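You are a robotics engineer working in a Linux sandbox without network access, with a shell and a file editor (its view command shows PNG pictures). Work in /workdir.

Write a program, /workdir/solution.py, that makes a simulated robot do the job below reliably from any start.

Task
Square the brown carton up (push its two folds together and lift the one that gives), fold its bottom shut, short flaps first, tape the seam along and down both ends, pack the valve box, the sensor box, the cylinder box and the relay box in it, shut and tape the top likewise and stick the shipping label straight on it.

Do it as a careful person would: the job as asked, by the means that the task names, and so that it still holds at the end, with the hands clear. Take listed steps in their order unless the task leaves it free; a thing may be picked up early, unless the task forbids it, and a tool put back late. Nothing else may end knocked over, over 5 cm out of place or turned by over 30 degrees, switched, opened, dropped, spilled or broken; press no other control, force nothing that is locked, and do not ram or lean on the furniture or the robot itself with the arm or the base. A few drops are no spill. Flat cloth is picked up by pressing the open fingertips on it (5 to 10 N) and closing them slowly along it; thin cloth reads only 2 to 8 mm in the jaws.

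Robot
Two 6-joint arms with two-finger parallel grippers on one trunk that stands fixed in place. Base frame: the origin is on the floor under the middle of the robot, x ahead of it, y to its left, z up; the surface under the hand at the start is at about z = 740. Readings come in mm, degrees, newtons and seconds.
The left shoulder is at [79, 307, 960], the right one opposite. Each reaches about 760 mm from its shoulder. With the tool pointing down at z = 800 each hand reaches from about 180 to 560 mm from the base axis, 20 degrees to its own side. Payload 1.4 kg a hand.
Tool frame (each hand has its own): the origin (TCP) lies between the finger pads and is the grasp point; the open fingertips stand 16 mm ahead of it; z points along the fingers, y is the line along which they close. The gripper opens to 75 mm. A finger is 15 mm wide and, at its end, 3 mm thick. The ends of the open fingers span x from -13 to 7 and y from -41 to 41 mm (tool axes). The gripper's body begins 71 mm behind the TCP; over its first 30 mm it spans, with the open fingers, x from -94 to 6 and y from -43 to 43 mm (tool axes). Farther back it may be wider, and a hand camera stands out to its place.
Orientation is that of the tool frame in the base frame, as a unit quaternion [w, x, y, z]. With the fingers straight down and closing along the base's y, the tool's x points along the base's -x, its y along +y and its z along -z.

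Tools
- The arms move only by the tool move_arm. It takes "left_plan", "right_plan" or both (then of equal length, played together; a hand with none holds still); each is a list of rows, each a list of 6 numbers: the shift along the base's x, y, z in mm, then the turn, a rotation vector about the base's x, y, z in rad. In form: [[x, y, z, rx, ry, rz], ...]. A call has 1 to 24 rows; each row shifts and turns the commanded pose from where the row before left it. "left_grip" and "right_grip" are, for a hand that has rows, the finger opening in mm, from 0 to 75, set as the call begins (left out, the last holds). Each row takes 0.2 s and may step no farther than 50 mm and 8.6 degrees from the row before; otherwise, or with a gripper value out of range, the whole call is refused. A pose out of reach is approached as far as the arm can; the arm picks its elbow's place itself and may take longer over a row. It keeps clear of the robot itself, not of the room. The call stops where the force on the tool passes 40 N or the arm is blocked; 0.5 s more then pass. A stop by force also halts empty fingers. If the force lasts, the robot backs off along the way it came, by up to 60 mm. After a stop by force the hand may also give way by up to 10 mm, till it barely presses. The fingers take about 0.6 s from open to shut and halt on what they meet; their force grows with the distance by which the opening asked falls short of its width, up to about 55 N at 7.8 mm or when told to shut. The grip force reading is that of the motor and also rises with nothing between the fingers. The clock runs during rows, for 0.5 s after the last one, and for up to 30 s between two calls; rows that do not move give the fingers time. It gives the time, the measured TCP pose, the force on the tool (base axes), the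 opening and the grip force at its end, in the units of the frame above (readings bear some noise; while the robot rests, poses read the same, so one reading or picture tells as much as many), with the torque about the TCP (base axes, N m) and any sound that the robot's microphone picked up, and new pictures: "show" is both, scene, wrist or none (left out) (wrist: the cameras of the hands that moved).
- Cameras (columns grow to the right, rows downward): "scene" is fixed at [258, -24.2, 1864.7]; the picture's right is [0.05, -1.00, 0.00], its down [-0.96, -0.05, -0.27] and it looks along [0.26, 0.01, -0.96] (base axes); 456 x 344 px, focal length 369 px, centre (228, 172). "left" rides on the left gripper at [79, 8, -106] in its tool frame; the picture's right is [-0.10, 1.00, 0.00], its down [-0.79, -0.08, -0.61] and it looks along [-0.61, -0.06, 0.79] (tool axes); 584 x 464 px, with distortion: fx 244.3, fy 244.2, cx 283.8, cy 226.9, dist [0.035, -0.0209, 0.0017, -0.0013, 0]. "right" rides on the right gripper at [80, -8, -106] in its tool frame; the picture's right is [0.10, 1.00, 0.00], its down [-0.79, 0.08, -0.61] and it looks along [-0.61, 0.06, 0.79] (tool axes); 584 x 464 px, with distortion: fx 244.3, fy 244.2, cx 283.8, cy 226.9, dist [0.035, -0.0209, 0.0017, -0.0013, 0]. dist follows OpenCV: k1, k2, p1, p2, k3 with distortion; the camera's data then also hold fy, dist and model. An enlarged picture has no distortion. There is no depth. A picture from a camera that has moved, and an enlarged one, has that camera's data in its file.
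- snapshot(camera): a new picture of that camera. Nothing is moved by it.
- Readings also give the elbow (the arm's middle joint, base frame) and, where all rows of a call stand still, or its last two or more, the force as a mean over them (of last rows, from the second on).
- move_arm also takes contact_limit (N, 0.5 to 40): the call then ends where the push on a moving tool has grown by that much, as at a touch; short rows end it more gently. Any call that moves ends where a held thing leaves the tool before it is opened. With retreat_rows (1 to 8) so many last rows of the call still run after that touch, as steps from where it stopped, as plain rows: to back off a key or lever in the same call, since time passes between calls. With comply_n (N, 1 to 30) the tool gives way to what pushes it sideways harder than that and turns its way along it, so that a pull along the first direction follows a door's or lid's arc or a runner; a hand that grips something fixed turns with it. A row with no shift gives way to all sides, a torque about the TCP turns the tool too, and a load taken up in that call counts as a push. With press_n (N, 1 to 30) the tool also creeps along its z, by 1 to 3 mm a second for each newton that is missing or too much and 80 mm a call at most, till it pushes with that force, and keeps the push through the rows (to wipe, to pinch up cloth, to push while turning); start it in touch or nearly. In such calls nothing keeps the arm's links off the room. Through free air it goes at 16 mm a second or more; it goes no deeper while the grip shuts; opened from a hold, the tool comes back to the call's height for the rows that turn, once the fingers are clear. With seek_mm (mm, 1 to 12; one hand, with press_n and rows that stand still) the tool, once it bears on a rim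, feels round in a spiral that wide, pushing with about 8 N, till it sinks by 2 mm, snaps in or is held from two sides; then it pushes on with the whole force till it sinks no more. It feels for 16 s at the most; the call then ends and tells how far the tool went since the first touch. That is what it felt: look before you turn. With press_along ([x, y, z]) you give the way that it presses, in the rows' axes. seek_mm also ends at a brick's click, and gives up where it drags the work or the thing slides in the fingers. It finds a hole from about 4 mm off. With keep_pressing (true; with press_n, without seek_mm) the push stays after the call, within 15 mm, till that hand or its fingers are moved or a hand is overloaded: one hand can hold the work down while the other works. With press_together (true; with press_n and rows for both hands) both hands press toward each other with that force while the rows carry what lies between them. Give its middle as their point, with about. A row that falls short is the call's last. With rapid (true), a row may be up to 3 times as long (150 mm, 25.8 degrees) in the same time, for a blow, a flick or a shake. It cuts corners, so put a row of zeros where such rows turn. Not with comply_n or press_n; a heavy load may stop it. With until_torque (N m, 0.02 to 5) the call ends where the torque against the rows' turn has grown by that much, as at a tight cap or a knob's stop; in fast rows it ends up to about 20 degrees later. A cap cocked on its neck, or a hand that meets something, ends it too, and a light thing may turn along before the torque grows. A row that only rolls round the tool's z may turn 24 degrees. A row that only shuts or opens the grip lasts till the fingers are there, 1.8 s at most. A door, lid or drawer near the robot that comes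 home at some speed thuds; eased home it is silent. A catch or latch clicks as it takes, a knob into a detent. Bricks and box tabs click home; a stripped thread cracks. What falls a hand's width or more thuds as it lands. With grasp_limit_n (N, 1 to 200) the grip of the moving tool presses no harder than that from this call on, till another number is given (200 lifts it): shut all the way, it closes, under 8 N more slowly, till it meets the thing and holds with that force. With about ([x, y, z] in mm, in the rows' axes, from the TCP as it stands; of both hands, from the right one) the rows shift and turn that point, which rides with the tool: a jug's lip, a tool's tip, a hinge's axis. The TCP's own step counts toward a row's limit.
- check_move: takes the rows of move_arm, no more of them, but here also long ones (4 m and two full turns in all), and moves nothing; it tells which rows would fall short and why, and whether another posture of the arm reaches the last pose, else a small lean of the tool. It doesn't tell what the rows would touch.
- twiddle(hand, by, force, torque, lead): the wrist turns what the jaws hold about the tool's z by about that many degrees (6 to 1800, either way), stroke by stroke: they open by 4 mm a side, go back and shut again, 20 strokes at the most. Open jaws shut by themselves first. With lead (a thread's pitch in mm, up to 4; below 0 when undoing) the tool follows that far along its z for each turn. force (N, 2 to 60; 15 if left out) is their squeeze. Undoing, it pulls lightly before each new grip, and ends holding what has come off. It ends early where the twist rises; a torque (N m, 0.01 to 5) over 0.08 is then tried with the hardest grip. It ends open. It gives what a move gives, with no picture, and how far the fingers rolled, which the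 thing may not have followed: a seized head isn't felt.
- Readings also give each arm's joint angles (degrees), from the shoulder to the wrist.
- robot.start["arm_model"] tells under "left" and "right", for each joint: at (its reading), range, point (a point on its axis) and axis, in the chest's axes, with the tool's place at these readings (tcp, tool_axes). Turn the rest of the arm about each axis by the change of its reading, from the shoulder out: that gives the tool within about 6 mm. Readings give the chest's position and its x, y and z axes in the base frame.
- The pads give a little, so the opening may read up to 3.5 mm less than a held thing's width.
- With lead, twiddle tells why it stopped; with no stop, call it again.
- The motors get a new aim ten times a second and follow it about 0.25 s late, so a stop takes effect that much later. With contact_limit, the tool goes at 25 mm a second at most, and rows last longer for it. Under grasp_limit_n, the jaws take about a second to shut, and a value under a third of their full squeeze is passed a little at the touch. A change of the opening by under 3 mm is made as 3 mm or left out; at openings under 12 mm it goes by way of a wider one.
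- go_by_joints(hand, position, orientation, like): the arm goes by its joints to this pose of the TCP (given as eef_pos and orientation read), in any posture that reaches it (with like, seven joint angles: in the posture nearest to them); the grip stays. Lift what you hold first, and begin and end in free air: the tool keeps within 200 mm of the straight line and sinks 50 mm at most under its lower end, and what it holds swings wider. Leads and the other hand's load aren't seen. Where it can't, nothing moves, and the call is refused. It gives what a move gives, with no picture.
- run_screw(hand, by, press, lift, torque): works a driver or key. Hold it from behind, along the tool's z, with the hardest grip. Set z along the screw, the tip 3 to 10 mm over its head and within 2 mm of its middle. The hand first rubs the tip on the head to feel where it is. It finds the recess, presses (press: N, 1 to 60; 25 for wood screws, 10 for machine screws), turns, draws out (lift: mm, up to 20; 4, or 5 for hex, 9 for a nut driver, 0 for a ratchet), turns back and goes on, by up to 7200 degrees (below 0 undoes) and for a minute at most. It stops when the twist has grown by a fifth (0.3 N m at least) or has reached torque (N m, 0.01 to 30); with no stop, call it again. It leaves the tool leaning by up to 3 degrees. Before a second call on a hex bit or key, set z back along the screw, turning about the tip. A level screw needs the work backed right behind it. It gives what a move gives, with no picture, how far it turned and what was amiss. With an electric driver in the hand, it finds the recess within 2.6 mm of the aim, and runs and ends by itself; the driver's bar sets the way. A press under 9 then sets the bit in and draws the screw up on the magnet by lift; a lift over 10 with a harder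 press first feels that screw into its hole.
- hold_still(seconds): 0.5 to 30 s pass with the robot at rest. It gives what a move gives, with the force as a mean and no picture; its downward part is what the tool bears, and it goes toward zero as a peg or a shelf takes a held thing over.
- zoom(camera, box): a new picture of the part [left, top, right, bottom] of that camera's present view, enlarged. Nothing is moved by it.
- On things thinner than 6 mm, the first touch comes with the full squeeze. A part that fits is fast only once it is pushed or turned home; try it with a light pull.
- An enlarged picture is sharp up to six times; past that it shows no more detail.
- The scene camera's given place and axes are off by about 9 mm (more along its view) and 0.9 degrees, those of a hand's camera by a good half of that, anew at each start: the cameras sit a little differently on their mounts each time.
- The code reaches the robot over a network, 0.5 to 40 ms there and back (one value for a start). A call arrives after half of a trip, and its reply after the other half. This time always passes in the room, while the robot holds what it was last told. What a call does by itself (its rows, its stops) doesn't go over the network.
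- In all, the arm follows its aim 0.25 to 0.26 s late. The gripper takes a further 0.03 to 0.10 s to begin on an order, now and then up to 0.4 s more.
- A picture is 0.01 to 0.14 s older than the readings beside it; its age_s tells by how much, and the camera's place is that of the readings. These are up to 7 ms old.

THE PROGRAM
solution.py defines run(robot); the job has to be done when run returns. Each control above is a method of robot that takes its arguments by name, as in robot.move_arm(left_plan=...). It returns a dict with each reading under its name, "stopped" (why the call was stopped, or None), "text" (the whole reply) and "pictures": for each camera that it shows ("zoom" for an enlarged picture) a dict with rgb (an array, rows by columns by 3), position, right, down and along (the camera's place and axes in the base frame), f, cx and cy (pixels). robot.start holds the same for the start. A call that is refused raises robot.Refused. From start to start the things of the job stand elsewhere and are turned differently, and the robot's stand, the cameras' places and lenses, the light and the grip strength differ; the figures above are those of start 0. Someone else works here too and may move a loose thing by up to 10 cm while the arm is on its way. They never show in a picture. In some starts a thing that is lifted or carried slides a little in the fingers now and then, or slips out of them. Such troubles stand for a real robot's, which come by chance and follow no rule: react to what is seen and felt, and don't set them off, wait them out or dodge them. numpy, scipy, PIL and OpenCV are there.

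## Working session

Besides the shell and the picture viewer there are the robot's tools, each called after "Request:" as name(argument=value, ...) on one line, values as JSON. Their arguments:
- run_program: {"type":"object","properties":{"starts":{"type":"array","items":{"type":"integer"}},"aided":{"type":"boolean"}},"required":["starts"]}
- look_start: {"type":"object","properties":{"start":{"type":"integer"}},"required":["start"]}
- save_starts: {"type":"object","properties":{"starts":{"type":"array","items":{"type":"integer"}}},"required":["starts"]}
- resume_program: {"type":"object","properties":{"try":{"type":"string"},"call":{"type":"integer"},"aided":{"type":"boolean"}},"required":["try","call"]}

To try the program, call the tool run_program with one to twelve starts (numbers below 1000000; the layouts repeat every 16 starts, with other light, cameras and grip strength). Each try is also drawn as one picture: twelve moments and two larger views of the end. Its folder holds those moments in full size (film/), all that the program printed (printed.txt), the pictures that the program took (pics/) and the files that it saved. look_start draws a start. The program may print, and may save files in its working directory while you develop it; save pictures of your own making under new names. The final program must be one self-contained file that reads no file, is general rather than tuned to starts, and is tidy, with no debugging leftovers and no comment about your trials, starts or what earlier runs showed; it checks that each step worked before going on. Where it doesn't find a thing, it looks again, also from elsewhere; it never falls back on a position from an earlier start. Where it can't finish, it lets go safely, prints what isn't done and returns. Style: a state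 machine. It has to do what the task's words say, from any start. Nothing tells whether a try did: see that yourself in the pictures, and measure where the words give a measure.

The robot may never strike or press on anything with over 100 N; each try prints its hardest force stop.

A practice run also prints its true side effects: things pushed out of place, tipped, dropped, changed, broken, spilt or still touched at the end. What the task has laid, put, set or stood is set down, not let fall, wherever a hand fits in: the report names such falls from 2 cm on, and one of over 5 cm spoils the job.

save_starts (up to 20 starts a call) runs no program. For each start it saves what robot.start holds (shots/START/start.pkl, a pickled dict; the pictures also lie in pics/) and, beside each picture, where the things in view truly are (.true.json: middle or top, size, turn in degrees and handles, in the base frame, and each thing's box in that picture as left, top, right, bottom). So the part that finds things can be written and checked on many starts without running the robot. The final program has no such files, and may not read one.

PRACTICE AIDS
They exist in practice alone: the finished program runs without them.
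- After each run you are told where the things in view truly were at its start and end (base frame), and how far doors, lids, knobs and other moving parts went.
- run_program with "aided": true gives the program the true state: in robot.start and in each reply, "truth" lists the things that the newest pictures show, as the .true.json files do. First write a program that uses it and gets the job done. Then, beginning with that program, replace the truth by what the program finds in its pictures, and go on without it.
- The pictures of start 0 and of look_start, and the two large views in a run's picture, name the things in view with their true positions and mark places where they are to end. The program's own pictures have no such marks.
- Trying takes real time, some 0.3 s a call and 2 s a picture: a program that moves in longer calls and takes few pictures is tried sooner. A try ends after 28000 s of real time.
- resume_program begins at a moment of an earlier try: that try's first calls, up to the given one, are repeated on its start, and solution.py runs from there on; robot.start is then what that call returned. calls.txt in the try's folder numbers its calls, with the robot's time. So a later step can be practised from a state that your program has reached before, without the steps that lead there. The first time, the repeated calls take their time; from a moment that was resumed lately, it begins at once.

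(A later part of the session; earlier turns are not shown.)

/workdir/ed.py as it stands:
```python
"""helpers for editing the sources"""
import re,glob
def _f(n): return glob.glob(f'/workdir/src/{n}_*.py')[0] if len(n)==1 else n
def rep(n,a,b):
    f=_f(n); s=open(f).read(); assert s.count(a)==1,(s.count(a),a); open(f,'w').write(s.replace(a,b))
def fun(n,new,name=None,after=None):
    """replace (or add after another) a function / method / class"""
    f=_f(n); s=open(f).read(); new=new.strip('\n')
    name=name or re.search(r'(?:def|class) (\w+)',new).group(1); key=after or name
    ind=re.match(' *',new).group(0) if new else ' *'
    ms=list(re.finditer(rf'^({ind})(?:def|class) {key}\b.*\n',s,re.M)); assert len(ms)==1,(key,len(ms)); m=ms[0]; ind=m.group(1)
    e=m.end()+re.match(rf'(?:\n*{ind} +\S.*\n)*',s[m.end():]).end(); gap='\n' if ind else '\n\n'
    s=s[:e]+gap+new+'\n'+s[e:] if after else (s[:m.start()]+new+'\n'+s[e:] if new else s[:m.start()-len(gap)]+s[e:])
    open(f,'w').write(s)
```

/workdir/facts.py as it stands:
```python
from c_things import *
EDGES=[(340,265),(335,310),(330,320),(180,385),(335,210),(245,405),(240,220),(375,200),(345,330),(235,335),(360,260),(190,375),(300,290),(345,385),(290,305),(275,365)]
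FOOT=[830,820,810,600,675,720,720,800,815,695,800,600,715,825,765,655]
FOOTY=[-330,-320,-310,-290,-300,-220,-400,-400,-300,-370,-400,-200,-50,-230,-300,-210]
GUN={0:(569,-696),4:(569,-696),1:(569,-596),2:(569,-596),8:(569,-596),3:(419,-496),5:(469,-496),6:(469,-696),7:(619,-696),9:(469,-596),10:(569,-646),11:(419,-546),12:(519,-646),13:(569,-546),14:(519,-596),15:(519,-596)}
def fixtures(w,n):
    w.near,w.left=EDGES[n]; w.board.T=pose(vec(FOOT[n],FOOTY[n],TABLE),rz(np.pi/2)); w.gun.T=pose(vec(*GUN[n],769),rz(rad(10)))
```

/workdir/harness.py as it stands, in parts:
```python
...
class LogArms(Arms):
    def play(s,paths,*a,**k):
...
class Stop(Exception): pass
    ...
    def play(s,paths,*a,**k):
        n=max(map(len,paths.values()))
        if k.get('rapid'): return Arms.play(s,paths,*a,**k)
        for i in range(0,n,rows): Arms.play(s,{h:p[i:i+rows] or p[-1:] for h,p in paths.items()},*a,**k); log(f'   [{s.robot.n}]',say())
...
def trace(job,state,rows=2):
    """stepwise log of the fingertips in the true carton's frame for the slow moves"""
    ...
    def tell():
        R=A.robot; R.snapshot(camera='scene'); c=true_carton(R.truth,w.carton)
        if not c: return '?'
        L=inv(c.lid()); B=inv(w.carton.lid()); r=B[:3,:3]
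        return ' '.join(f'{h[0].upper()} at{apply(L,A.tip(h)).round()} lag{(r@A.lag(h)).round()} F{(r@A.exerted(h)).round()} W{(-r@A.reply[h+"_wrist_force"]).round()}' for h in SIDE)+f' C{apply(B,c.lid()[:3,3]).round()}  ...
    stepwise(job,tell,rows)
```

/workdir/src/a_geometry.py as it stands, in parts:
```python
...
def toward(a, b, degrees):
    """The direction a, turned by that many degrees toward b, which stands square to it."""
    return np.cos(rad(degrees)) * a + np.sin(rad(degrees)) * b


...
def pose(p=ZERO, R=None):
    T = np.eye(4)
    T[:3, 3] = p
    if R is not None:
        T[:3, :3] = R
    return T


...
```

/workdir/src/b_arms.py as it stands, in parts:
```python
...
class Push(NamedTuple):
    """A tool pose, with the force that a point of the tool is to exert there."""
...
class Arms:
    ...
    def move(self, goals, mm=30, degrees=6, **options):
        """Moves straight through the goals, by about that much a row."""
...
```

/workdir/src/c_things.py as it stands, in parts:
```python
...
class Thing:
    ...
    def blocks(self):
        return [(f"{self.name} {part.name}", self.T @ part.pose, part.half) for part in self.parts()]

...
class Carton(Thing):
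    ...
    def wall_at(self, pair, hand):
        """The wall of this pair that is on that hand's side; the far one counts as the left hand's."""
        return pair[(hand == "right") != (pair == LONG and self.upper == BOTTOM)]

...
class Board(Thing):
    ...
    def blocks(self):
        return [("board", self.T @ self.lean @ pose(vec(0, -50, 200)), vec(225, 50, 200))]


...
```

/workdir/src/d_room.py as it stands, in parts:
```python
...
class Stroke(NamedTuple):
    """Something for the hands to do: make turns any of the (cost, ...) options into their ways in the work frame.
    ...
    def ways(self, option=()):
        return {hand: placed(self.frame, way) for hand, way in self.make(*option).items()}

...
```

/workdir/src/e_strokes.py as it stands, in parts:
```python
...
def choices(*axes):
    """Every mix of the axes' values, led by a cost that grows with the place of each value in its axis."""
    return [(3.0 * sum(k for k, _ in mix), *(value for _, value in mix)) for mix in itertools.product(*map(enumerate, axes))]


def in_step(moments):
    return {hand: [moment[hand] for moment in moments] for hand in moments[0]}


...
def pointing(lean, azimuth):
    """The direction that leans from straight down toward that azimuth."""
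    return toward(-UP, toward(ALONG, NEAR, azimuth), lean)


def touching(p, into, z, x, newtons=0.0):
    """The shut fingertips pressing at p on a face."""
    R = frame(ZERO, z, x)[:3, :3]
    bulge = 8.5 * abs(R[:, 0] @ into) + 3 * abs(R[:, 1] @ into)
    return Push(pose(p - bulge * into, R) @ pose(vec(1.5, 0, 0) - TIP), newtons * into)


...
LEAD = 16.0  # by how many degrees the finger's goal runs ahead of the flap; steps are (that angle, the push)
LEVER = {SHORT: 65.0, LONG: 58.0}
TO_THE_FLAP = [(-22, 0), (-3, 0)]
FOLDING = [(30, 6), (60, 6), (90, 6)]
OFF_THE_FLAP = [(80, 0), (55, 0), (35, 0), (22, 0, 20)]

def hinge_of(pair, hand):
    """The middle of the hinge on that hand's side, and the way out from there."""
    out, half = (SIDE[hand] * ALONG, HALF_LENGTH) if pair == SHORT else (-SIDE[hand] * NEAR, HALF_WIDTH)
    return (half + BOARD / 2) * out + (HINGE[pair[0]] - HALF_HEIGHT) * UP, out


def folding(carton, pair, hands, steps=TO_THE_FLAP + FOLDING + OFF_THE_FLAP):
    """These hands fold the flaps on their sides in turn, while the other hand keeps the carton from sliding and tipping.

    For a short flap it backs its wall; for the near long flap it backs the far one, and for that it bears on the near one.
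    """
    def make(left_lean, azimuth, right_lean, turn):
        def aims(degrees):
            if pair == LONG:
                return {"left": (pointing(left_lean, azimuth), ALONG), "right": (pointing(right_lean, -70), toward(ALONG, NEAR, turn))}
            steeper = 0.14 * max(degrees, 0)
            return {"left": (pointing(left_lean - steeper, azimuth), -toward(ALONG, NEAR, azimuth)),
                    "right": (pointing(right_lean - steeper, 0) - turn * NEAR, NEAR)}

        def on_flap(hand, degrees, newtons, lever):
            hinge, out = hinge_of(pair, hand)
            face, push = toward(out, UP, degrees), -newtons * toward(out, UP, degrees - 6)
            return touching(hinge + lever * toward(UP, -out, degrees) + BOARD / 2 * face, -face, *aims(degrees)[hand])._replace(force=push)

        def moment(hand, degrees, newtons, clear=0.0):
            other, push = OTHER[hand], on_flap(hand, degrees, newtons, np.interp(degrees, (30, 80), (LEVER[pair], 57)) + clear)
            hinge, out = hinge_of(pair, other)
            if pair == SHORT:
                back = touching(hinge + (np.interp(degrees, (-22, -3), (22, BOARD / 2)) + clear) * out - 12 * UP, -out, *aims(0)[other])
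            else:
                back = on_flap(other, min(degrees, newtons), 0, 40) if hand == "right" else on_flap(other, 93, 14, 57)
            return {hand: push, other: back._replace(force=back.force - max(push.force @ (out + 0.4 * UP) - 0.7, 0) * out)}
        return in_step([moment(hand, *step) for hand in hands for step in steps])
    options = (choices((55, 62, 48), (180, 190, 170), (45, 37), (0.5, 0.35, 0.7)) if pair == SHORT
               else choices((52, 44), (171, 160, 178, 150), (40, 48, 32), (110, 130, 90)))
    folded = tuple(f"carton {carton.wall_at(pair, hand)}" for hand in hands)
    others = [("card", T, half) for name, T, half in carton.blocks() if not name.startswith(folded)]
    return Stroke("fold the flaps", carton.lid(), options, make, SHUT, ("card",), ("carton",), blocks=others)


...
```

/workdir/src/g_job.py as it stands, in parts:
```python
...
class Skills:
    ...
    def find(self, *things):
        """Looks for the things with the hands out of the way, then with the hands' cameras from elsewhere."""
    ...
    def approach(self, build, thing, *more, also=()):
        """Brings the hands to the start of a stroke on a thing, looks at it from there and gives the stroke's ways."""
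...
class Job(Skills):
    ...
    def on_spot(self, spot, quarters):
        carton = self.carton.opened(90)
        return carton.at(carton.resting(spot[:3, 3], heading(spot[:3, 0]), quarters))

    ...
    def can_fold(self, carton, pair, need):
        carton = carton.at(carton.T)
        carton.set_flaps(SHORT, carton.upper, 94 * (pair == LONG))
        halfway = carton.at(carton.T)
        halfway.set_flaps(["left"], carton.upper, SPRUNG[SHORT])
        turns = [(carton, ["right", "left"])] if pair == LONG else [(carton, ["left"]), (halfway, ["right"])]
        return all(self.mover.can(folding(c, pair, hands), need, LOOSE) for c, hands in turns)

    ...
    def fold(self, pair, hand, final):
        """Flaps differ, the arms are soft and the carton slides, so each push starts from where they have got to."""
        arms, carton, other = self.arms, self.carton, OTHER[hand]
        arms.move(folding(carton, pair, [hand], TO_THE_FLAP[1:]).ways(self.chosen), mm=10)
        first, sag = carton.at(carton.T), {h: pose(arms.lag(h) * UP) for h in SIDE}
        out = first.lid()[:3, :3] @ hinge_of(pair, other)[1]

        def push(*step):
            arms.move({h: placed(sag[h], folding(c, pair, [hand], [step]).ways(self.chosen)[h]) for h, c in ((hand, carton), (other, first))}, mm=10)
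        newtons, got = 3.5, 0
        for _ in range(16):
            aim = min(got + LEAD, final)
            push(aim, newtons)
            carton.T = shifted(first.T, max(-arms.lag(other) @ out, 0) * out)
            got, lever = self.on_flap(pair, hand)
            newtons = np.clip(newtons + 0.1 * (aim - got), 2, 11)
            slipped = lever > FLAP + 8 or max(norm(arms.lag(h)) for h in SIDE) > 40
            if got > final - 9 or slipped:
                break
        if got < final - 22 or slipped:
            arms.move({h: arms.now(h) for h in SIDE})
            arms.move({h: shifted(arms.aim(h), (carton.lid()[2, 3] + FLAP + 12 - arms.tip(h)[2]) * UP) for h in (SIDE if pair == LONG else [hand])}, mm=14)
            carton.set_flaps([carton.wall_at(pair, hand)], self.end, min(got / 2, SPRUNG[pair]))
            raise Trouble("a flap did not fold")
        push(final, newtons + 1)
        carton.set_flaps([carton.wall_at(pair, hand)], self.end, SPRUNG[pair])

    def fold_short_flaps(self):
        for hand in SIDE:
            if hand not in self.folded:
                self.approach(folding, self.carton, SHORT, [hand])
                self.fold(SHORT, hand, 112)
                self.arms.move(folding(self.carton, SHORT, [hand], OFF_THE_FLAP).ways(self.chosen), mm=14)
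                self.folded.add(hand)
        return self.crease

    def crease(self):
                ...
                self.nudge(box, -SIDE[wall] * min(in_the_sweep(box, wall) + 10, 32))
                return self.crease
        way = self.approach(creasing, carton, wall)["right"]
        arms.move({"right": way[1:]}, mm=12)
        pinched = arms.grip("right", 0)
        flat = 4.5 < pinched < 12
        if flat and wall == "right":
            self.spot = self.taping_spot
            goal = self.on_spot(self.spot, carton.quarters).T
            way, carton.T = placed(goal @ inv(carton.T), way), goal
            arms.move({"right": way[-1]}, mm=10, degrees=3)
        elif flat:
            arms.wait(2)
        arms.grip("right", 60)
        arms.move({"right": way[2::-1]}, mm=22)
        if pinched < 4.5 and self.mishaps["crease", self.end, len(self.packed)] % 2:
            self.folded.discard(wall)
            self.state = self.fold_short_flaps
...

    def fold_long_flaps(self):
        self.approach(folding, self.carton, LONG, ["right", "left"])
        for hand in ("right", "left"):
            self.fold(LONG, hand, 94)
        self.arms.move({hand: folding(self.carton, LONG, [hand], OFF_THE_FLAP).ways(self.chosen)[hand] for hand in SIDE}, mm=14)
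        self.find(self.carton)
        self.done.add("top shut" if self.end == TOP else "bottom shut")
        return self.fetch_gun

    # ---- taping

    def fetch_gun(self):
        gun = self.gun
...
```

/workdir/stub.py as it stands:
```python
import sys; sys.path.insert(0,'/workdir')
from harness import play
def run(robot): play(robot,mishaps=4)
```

View /workdir/v/a.png

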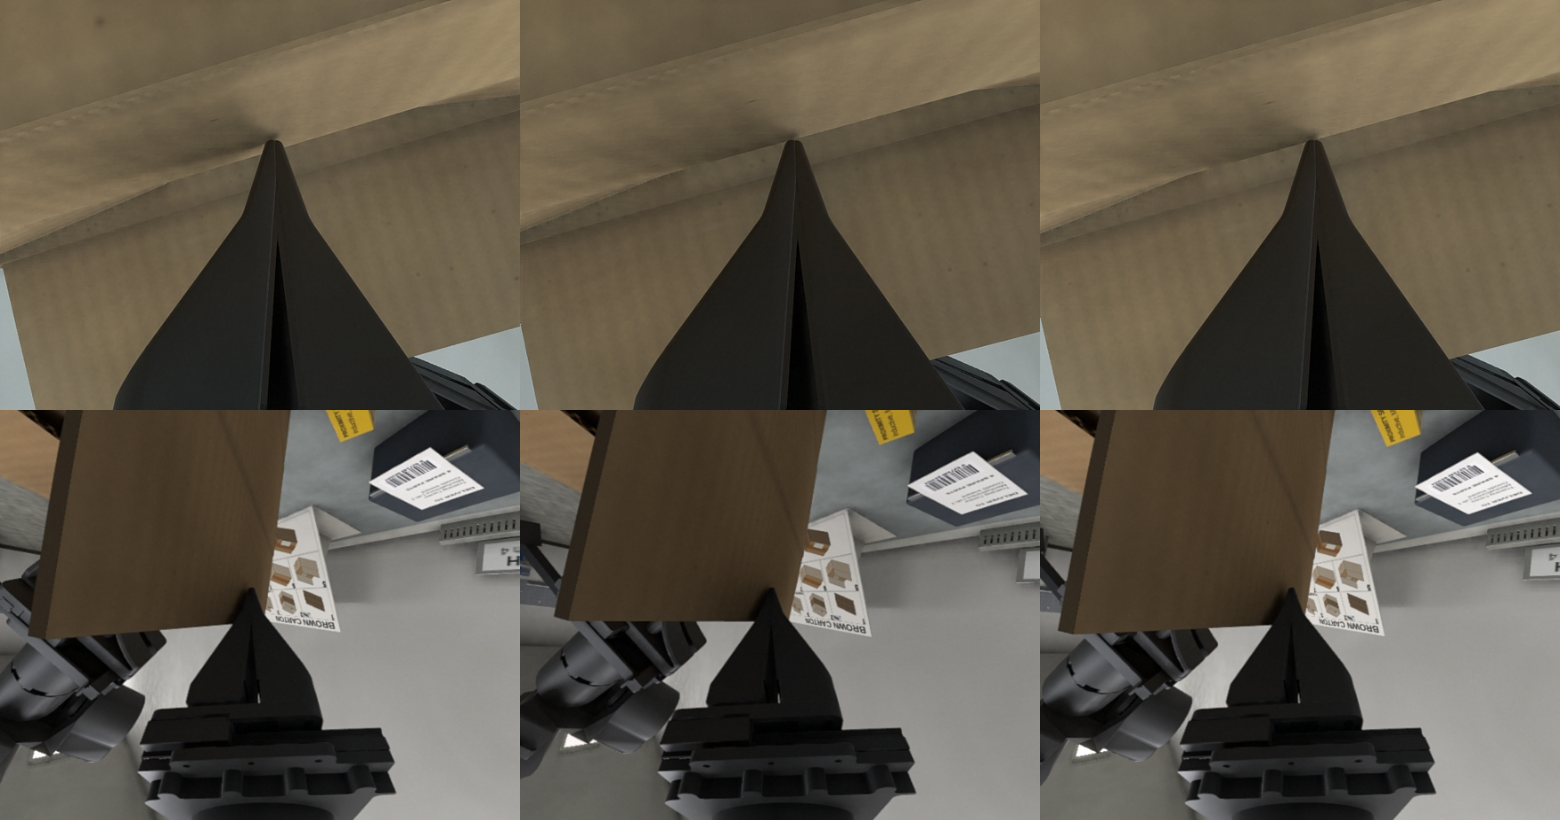

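```bash
cd /workdir && cat > /tmp/e.py <<'E'
from ed import *
rep('e','''            if pair == SHORT:
                back = touching(hinge + (np.interp(degrees, (-22, -3), (22, BOARD / 2)) + clear) * out - 12 * UP, -out, *aims(0)[other])
            else:
                back = on_flap(other, min(degrees, newtons), 0, 40) if hand == "right" else on_flap(other, 93, 14, 57)
            return {hand: push, other: back._replace(force=back.force - max(push.force @ (out + 0.4 * UP) - 0.7, 0) * out)}
''','''            back = touching(hinge + (np.interp(degrees, (-22, -3), (22, BOARD / 2)) + clear) * out - 12 * UP, -out, *aims(0)[other])
            if (pair, hand) == (LONG, "left"):
                back = on_flap(other, min(degrees, newtons), 0, 40)
            counter = push.force @ (out + 0.5 * UP) - 1 if pair == SHORT else push.force @ (out + 0.2 * UP)
            return {hand: push, other: back._replace(force=-max(counter, 0) * out)}
''')
rep('g','(carton, ["right", "left"])','(carton, SIDE)')
fun('g','''
    def fold_long_flaps(self):
        self.approach(folding, self.carton, LONG, SIDE)
        for hand in SIDE:
            self.fold(LONG, hand, 94)
            self.arms.move(folding(self.carton, LONG, [hand], OFF_THE_FLAP + TO_THE_FLAP[:hand == "left"]).ways(self.chosen), mm=14)
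            if hand == "left":
                self.arms.move(folding(self.carton, LONG, ["right"], TO_THE_FLAP[:1]).ways(self.chosen), mm=14)
        self.find(self.carton)
        self.done.add("top shut" if self.end == TOP else "bottom shut")
        return self.fetch_gun
''')
rep('harness.py',''' W{(-r@A.reply[h+"_wrist_force"]).round()}''','')
E
PYTHONPATH=. python /tmp/e.py
cat > solution.py <<'E'
import sys; sys.path.insert(0,'/workdir')
from harness import *
def run(robot):
    def first(j): trace(j,None,24)
    play(robot,resume=('066_start7',85),first=first,until='fetch_gun',mishaps=1)
E
```

```text
(no output)
```

Request:
resume_program(try="066_start7", call=85, aided=true)

```text
start 7: the program ran to its end; ended at 190 s after 55 calls; force stops 0; side effects: none; picture: runs/078_start7/film.png
truly, at the start (base frame, mm): brown carton middle [547.0, -290.0, 742.0], turned -105.0 degrees; valve box middle [527.0, 158.0, 758.0], turned -95.0 degrees; brown carton inside top [504.0, -278.0, 818.0], turned -105.0 degrees; sensor box middle [637.0, -102.0, 754.0], turned 167.0 degrees; cylinder box middle [498.0, 29.0, 756.0], turned 55.0 degrees; relay box middle [664.0, 148.0, 757.0], turned 91.0 degrees; shipping label middle [740.0, -58.0, 815.0], turned -75.0 degrees; brown carton front bottom flap middle [461.0, -266.0, 742.0], turned to 0.0 degrees (shut 90.0, open 0.0); brown carton back bottom flap middle [421.0, -411.0, 751.0], turned to 0.0 degrees (shut 90.0, open 0.0); brown carton left bottom flap middle [474.0, -234.0, 748.0], turned to 0.0 degrees (shut 90.0, open 0.0); brown carton back wall middle [507.0, -434.0, 751.0], turned to 178.0 degrees (shut 90.0, open 0.0); brown carton left wall middle [556.0, -256.0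, 748.0], turned to 2.0 degrees (shut 90.0, open 0.0); brown carton front top flap middle [632.0, -314.0, 742.0], turned to 0.0 degrees (shut 90.0, open 0.0); brown carton left top flap middle [638.0, -279.0, 748.0], turned to 0.0 degrees (shut 90.0, open 0.0); brown carton back top flap middle [592.0, -458.0, 751.0], turned to 0.0 degrees (shut 90.0, open 0.0)
truly, at the end (base frame, mm): brown carton middle [417.0, -206.0, 866.0], turned -38.0 degrees; valve box middle [527.0, 158.0, 758.0], turned -95.0 degrees; brown carton inside top [464.0, -146.0, 911.0], turned -38.0 degrees; sensor box middle [637.0, -102.0, 754.0], turned 167.0 degrees; cylinder box middle [426.0, 174.0, 756.0], turned 60.0 degrees; relay box middle [664.0, 148.0, 757.0], turned 91.0 degrees; shipping label middle [740.0, -58.0, 815.0], turned -75.0 degrees
truly, parts that move: brown carton front bottom flap turns from 90 (shut) to 0 (open) degrees: 0 at the start, -1.3 to 90.8 on the way, 47.4 at the end; brown carton back bottom flap turns from 90 (shut) to 0 (open) degrees: 0 at the start, 0 to 90.6 on the way, 48.2 at the end; brown carton left bottom flap turns from 90 (shut) to 0 (open) degrees: 0 at the start, 0 to 100.1 on the way, 100 at the end; brown carton back wall turns from 90 (shut) to 0 (open) degrees: 178 at the start, 90.5 to 178 on the way, 92.6 at the end; brown carton left wall turns from 90 (shut) to 0 (open) degrees: 2 at the start, 2 to 2 on the way, 2 at the end; brown carton front top flap turns from 90 (shut) to 0 (open) degrees: 0 at the start, -0.2 to 2.1 on the way, -0.2 at the end; brown carton left top flap turns from 90 (shut) to 0 (open) degrees: 0 at the start, 0 to 1.3 on the way, 1.2 at the end; brown carton back top flap turns from 90 (shut) to 0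 (open) degrees: 0 at the start, -0.5 to 9.3 on the way, 1.7 at the end
```

```bash
cd /workdir && ./lg 078_start7 | sed 's/ sq8. lb100 rb97//' | cut -c1-170 | sed -n 1,36p
```

```text
== [85] fold_long_flaps t155 wall0 pics0
 [90] look lr cpu0.5 carton (470,-152,867) y132 roll180 sq89 lb94 rb94 err [2.1 -0.7 0.1] [0 0 -0.7] 351/358;
 [91] L at[-1 -107 44] lag[-2 2 4] F[0 0 0] R at[-1 103 29] lag[0 -2 2] F[0 0 -1] C[2 1 0] y133 roll-180
 [93] L at[-1 -88 49] lag[-1 2 6] F[0 0 0] R at[0 89 34] lag[-1 -2 3] F[0 0 0] C[2 1 0] y133 roll180
 [95] L at[-3 -75 47] lag[-6 1 15] F[-1 4 -1] R at[2 77 39] lag[1 1 1] F[0 -3 0] C[3 6 0] y137 roll180 fb6 bb7
 [97] L at[-4 -73 46] lag[-4 12 11] F[-1 5 -2] R at[2 78 38] lag[1 -1 2] F[0 -3 1] C[3 7 0] y137 roll180 fb6 bb10
 [99] L at[-3 -71 47] lag[-5 12 9] F[-1 6 -3] R at[2 75 38] lag[1 -1 2] F[0 -4 1] C[3 8 0] y137 roll180 fb8 bb10 ft2
 [101] L at[-3 -68 45] lag[-5 11 10] F[0 7 -3] R at[2 74 38] lag[1 -2 2] F[0 -5 0] C[3 9 0] y137 roll-180 fb10 bb12
 [103] L at[-3 -66 45] lag[-4 13 7] F[-2 8 -5] R at[2 73 38] lag[1 -3 2] F[0 -6 0] C[3 8 0] y137 roll-180 fb11 bb15
 [105] L at[-3 -63 43] lag[-4 12 8] F[-1 8 -5] R at[2 72 38] lag[1 -3 2] F[0 -6 0] C[3 8 0] y137 roll-180 fb12 bb19
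 [107] L at[-2 -55 40] lag[-4 7 10] F[1 8 -5] R at[2 72 38] lag[1 -4 2] F[0 -7 0] C[3 8 0] y137 roll180 fb12 bb30
 [109] L at[7 -21 25] lag[-12 -15 18] F[0 5 -6] R at[2 76 38] lag[1 -3 2] F[0 -6 0] C[4 1 0] y138 roll-180 fb7 bb69 bt2
 [111] L at[3 -7 2] lag[-9 -11 15] F[-1 0 -9] R at[4 82 37] lag[-1 -4 3] F[0 0 2] C[7 -2 0] y139 roll-180 bb91 bt3
 [113] L at[-4 -10 -1] lag[-3 -5 9] F[0 0 -10] R at[3 82 38] lag[0 -4 3] F[0 0 2] C[7 -3 0] y139 roll-180 bb91 bt3
 [115] L at[-19 -98 48] lag[1 -2 0] F[0 0 0] R at[8 104 29] lag[-1 0 1] F[0 1 2] C[6 -2 0] y139 roll180 bb48
 [117] L at[-17 -96 -14] lag[-1 -4 -1] F[0 0 0] R at[9 111 47] lag[-1 0 0] F[0 1 1] C[6 -2 0] y139 roll180 bb48
 [119] L at[-14 -83 -23] lag[-2 2 8] F[0 0 0] R at[8 91 53] lag[-2 -1 2] F[0 1 1] C[6 -1 0] y139 roll180 bb48
 [121] L at[-14 -82 -22] lag[-5 -1 11] F[0 3 1] R at[2 65 55] lag[4 2 -3] F[0 -4 -3] C[5 2 4] y142 roll-176 fb10 bb48
 [123] L at[-14 -82 -21] lag[-5 3 11] F[-1 3 0] R at[2 60 53] lag[3 -4 -4] F[1 -6 -6] C[6 -2 3] y142 roll-177 fb16 bb48 bt4
 [125] L at[-13 -80 -20] lag[-5 2 10] F[-1 4 1] R at[0 49 48] lag[3 -2 -3] F[1 -6 -5] C[5 0 3] y142 roll-177 fb29 bb48 bt5
 [127] L at[-12 -82 -20] lag[-6 4 10] F[-1 3 1] R at[0 38 38] lag[2 0 -2] F[0 -4 -4] C[4 -2 2] y142 roll-178 fb44 bb48 bt6
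 [129] L at[-11 -81 -17] lag[-6 4 11] F[-1 2 1] R at[0 35 29] lag[2 -5 0] F[1 -4 -5] C[4 -1 -1] y142 roll-180 sq90 lb100 rb97 fb56 bb48 bt9
 [131] L at[-12 -81 -15] lag[-4 5 8] F[-1 1 1] R at[0 29 17] lag[1 -4 1] F[0 -3 -6] C[3 -1 0] y142 roll-180 fb73 bb48 bt5
 [133] L at[-13 -82 -14] lag[-4 6 7] F[0 1 1] R at[0 27 3] lag[1 -6 3] F[0 -1 -6] C[3 0 0] y142 roll-180 fb91 bb48 bt5
 [135] L at[-13 -82 -14] lag[-4 6 7] F[0 1 1] R at[0 27 4] lag[1 -7 0] F[0 -2 -8] C[3 0 0] y142 roll180 fb91 bb48 bt6
 [137] L at[-21 -101 -15] lag[-1 0 0] F[0 0 0] R at[5 54 72] lag[0 -1 0] F[0 0 1] C[5 1 0] y142 roll180 fb47 bb48
 search carton 0.65 (468,-154,867) y142 roll180 sq89 lb94 rb94 fb48 bb48
 [140] look cpu1.4 carton (468,-147,867) y141 roll180 sq86 lb94 rb94 fb49 bb47 err ? 251/253;
== [140] fetch_gun t190 wall34 pics28
== [140] end t190 wall34 pics28
```

```bash
cd /workdir && cat > /tmp/e.py <<'E'
from ed import *
fun('e','''
def folding(carton, pair, hands, steps=TO_THE_FLAP + FOLDING + OFF_THE_FLAP):
    """These hands fold the flaps on their sides in turn, while the other hand backs the carton: as high as it can, lest that tip."""
    def make(left_lean, azimuth, right_lean, turn):
        def aims(degrees):
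            if pair == LONG:
                return {"left": (pointing(left_lean, azimuth), ALONG), "right": (pointing(right_lean, -70), toward(ALONG, NEAR, turn))}
            steeper = 0.14 * max(degrees, 0)
            return {"left": (pointing(left_lean - steeper, azimuth), -toward(ALONG, NEAR, azimuth)),
                    "right": (pointing(right_lean - steeper, 0) - turn * NEAR, NEAR)}

        def on_card(hand, degrees, lever, away=0.0):
            hinge, out = hinge_of(pair, hand)
            face = toward(out, UP, degrees)
            slant = -22 * ALONG * ((pair, hand) == (LONG, "left"))  # this finger lies along the card, and touches behind its tip
            return touching(hinge + slant + lever * toward(UP, -out, degrees) + (BOARD / 2 + away) * face, -face, *aims(degrees)[hand]).pose

        def moment(hand, degrees, newtons, clear=0.0):
            other, out = OTHER[hand], hinge_of(pair, hand)[1]
            force = -newtons * toward(out, UP, degrees - 6)
            back = (min(degrees, newtons), 40) if (pair, hand) == (LONG, "left") else (0, -12, max(-3 - degrees, clear))
            return {hand: Push(on_card(hand, degrees, np.interp(degrees, (30, 80), LEVERS[pair]) + clear), force),
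                    other: Push(on_card(other, *back), max(force @ (0.3 * UP - out), 0) * out)}
        return in_step([moment(hand, *step) for hand in hands for step in steps])
    options = (choices((55, 62, 48), (180, 190, 170), (45, 37), (0.5, 0.35, 0.7)) if pair == SHORT
               else choices((52, 44), (171, 160, 178, 150), (40, 48, 32), (110, 130, 90)))
    folded = tuple(f"carton {carton.wall_at(pair, hand)}" for hand in hands)
    others = [("card", T, half) for name, T, half in carton.blocks() if not name.startswith(folded)]
    return Stroke("fold the flaps", carton.lid(), options, make, SHUT, ("card",), ("carton",), blocks=others)
''')
rep('e','LEVER = {SHORT: 65.0, LONG: 58.0}','LEVERS = {SHORT: (65, 57), LONG: (58, 52)}  # how far from the hinge it pushes, at first and at last')
rep('e','(22, 0, 20)]','(22, 0, 22)]')
rep('g','0.1 * (aim - got), 2, 11)','0.1 * (aim - got), 2, 11 if got < 33 else 9)  # a fold is stiffest before it breaks')
rep('g','''        push(final, newtons + 1)
''','''        push(final, newtons + 1)
        arms.move(folding(carton, pair, [hand], OFF_THE_FLAP).ways(self.chosen), mm=14)
''')
rep('g','''                self.arms.move(folding(self.carton, SHORT, [hand], OFF_THE_FLAP).ways(self.chosen), mm=14)
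''','')
fun('g','''
    def fold_long_flaps(self):
        self.approach(folding, self.carton, LONG, SIDE)
        self.fold(LONG, "left", 94)
        self.arms.move(folding(self.carton, LONG, SIDE, TO_THE_FLAP[:1]).ways(self.chosen), mm=20)
        self.fold(LONG, "right", 94)
        self.find(self.carton)
        self.done.add("top shut" if self.end == TOP else "bottom shut")
        return self.fetch_gun
''')
E
PYTHONPATH=. python /tmp/e.py; cat dry.py; for r in runs/06[0-6]_*; do grep -B1 -A4 "crease.*g[56]\." $r/log.txt 2>/dev/null | grep -o "crease.*" | tail -5 | cut -c1-110; echo; done | head -60
```

```text
"""offline dry run of the job with perfect arms and eyes"""
import sys,time,pickle; sys.path.insert(0,'/workdir/src')
import g_job as J
from g_job import *
from facts import *
np.set_printoptions(precision=0,suppress=True,linewidth=200)
def soft(c,m):
    if not c and m.startswith(('no ','cannot','the carton stands')) and 'tape came' not in m: raise Trouble(m)
J.require=soft
class Robot:
    class Refused(Exception): pass
class FakeArms(Arms):
    def __init__(s):
        s.robot=Robot(); s.offset={h:np.zeros(6) for h in SIDE}; s.lead=dict(s.offset); s.trim=dict(s.offset); s.weight={h:(0,ZERO) for h in SIDE}
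        s.goal={'left':Push(frame(vec(295,410,1000),-UP,x=-AHEAD)),'right':Push(frame(vec(322,-229,955),-UP,x=-AHEAD))}; s.sent={h:ik(h,s.aim(h))[0] for h in SIDE}; s.g={h:75 for h in SIDE}; s.t=0; s.n=0; s.heard='rip snap'
    def q(s,h): return ik(h,s.aim(h))[0]
    def opening(s,h):
        t=s.world.held(h); return max(s.g[h],t.width if t else 0)
    def play(s,paths,grip=None,rapid=False,**o):
        for h,p in paths.items():
            for g in p: s.sent[h]=s.command(h,as_push(g))
        s.g.update(grip or {}); n=max(map(len,paths.values())); s.t+=.2*n+.55*(1+n//24)+(.8 if o else 0); s.n+=1
    def wait(s,t=.5): s.t+=t
    def grip(s,*a): return Arms.grip(s,*a) or 6
class FakeEyes:
    def __init__(s,w,A): s.w,s.A,s.n=w,A,0
    def look(s,things,hands=(),reach=0,**k):
        s.n+=1+len(hands)
        for t in s.w.things:
            if t.hand: t.T=s.A.now(t.hand)@t.grasp
        return []
    def __getattr__(s,n): return lambda *a,**k: True
def world(n):
    w=World(); T=pickle.load(open('/workdir/layouts.pkl','rb'))[n]; T.setdefault('brown carton',dict(centre=[480,-250,742],yaw=-100))
    P=lambda t,d=0: pose(t['centre'],rz(rad(t['yaw']+d)))
    for b in w.boxes: b.T=P(T[b.name])
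    c=P(T['brown carton'],180); w.carton.T=w.carton.resting(apply(c,vec(-75,0,0)),heading(c[:3,0]),1)
    w.feeder.T=P(T['shipping label'],90)@pose(vec(31,0,-37.6))
    fixtures(w,n); return w
def go(n,verbose=False):
    w=world(n); A=FakeArms(); A.world=w; E=FakeEyes(w,A); j=Job(A,w,E); out=[]; t0=time.process_time()
    def xy(T): return f'({T[0,3]:.0f},{T[1,3]:.0f},{deg(heading(T[:3,0])):.0f})'
    while j.state and len(out)<70:
        name=j.state.__name__; t=time.process_time(); s=A.t; j.visits[name,j.end,len(j.packed)]+=1
        try: j.state=j.state()
        except Trouble as e:
            out.append(f'!!{name}: {e}')
            if verbose: import traceback; traceback.print_exc()
            break
        out.append(name)
        if verbose: print(name,f'cpu {time.process_time()-t:.1f} sim {A.t-s:.1f}',[o for o in (j.chosen or []) if np.ndim(o)==0])
    c=Counter(out)
    print(n,*[k[0]+xy(getattr(j,k+'_spot')) for k in ('flat','open','standing','taping','packing') if getattr(j,k+'_spot') is not None],f"pack {c['pack']-5} gun {c['fetch_gun']-2}/{c['return_gun']-1} sim {A.t:.0f} calls {A.n} pics {E.n} cpu {time.process_time()-t0:.0f}",out[-1],flush=True)
    return j
if __name__=='__main__':
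    ns=[int(a) for a in sys.argv[1:]] or range(16)
    if len(ns)==1: go(ns[0],True)
    else:
        import multiprocessing as mp
        def f(n): go(n)
        with mp.get_context('fork').Pool(2) as p: p.map(f,ns,1)



crease t139 R lag[ 6. -6. -7.] F[ 1. -1. -3.] g6.2  | (435,-140,867) y131 roll-180 sq89 lb103 rb172
crease t142 R lag[-0. -1. -3.] F[-0. -0. -1.] g59.6  | (438,-150,866) y133 roll-180 sq89 lb103 rb96


crease t188 R lag[ 6. -6. -7.] F[ 1. -1. -3.] g6.2  | (442,-137,866) y130 roll180 sq89 lb98 rb172 bt3
crease t191 R lag[ 2. -1. -0.] F[-0. -0.  0.] g60.2  | (446,-149,866) y132 roll180 sq89 lb98 rb96




crease t138 R lag[ 6. -7. -7.] F[ 1. -1. -3.] g6.2  | (439,-137,866) y127 roll180 sq91 lb98 rb172
crease t140 R lag[ 0. -1. -1.] F[-0. -0.  0.] g59.8  | (442,-149,866) y130 roll-180 sq91 lb98 rb96



crease t152 R lag[ 2. -7. -4.] F[ 1. -1. -2.] g6.7  | (463,-140,866) y130 roll-180 sq89 lb100 rb172
crease t155 R lag[ 1. -2. -1.] F[-0. -0. -0.] g59.6  | (468,-151,866) y133 roll-180 sq89 lb100 rb97
```

```bash
cd /workdir && cat > /tmp/e.py <<'E'
from ed import *
rep('g','''            goal = self.on_spot(self.spot, carton.quarters).T
''','''            goal = self.on_spot(self.spot @ pose(R=rz(rad(-5))), carton.quarters).T  # the flap kicks it round as it is let go
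''')
E
PYTHONPATH=. python /tmp/e.py; export OMP_NUM_THREADS=1; python dry.py 2>&1 | cut -c1-200; cp stub.py solution.py
```

```text
1 f(450,-70,92) o(450,-70,92) s(430,-130,118) t(450,-150,128) p(440,-230,112) pack 4 gun 0/0 sim 619 calls 311 pics 121 cpu 11 check_label
0 f(450,-70,92) o(450,-70,92) s(430,-130,118) t(450,-150,128) p(440,-230,112) pack 3 gun 1/1 sim 650 calls 330 pics 126 cpu 12 check_label
2 f(450,-70,92) o(450,-70,92) s(430,-130,118) t(450,-150,128) p(440,-230,112) pack 3 gun 0/0 sim 583 calls 292 pics 117 cpu 12 check_label
3 f(450,-30,76) o(450,-70,92) s(430,-130,118) t(430,-150,128) p(440,-230,112) pack 2 gun 0/0 sim 579 calls 276 pics 113 cpu 13 check_label
5 f(435,-50,84) o(450,-70,92) s(430,-130,118) t(450,-150,128) p(440,-230,112) pack 3 gun 0/0 sim 589 calls 292 pics 117 cpu 11 check_label
4 f(375,-170,92) o(375,-170,92) s(420,-170,118) t(430,-170,128) p(430,-230,112) pack 2 gun 1/1 sim 624 calls 311 pics 122 cpu 13 check_label
6 f(375,-110,92) o(375,-110,92) s(410,-150,118) t(430,-190,128) p(440,-230,112) pack 3 gun 0/0 sim 617 calls 310 pics 121 cpu 12 check_label
7 f(450,-130,92) o(450,-130,92) s(460,-130,118) t(460,-150,128) p(460,-230,112) pack 4 gun 1/1 sim 645 calls 323 pics 124 cpu 16 check_label
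8 f(450,-70,92) o(450,-70,92) s(430,-130,118) t(450,-150,128) p(440,-230,112) pack 3 gun 0/0 sim 615 calls 310 pics 121 cpu 10 check_label
9 f(435,-70,92) o(435,-70,92) s(430,-130,118) t(450,-150,128) p(440,-230,112) pack 2 gun 0/0 sim 610 calls 302 pics 119 cpu 11 check_label
10 f(450,-70,92) o(450,-70,92) s(450,-130,118) t(450,-150,128) p(450,-230,112) pack 4 gun 1/1 sim 663 calls 339 pics 128 cpu 15 check_label
11 f(390,-90,84) o(405,-130,100) s(430,-130,118) t(430,-150,128) p(440,-230,112) pack 3 gun 0/0 sim 602 calls 293 pics 117 cpu 18 check_label
12 f(375,-190,92) o(375,-190,92) s(410,-170,118) t(430,-190,128) p(440,-230,120) pack 3 gun 0/0 sim 617 calls 303 pics 119 cpu 18 check_label
13 f(450,-70,92) o(450,-70,92) s(430,-130,118) t(450,-150,128) p(440,-230,112) pack 3 gun 0/0 sim 603 calls 303 pics 119 cpu 13 check_label
14 f(435,-70,92) o(435,-70,92) s(430,-130,118) t(450,-150,128) p(440,-230,112) pack 3 gun 0/0 sim 590 calls 293 pics 117 cpu 11 check_label
15 f(450,-70,92) o(450,-70,92) s(430,-130,118) t(450,-150,128) p(440,-230,112) pack 4 gun 0/0 sim 626 calls 310 pics 121 cpu 12 check_label
```

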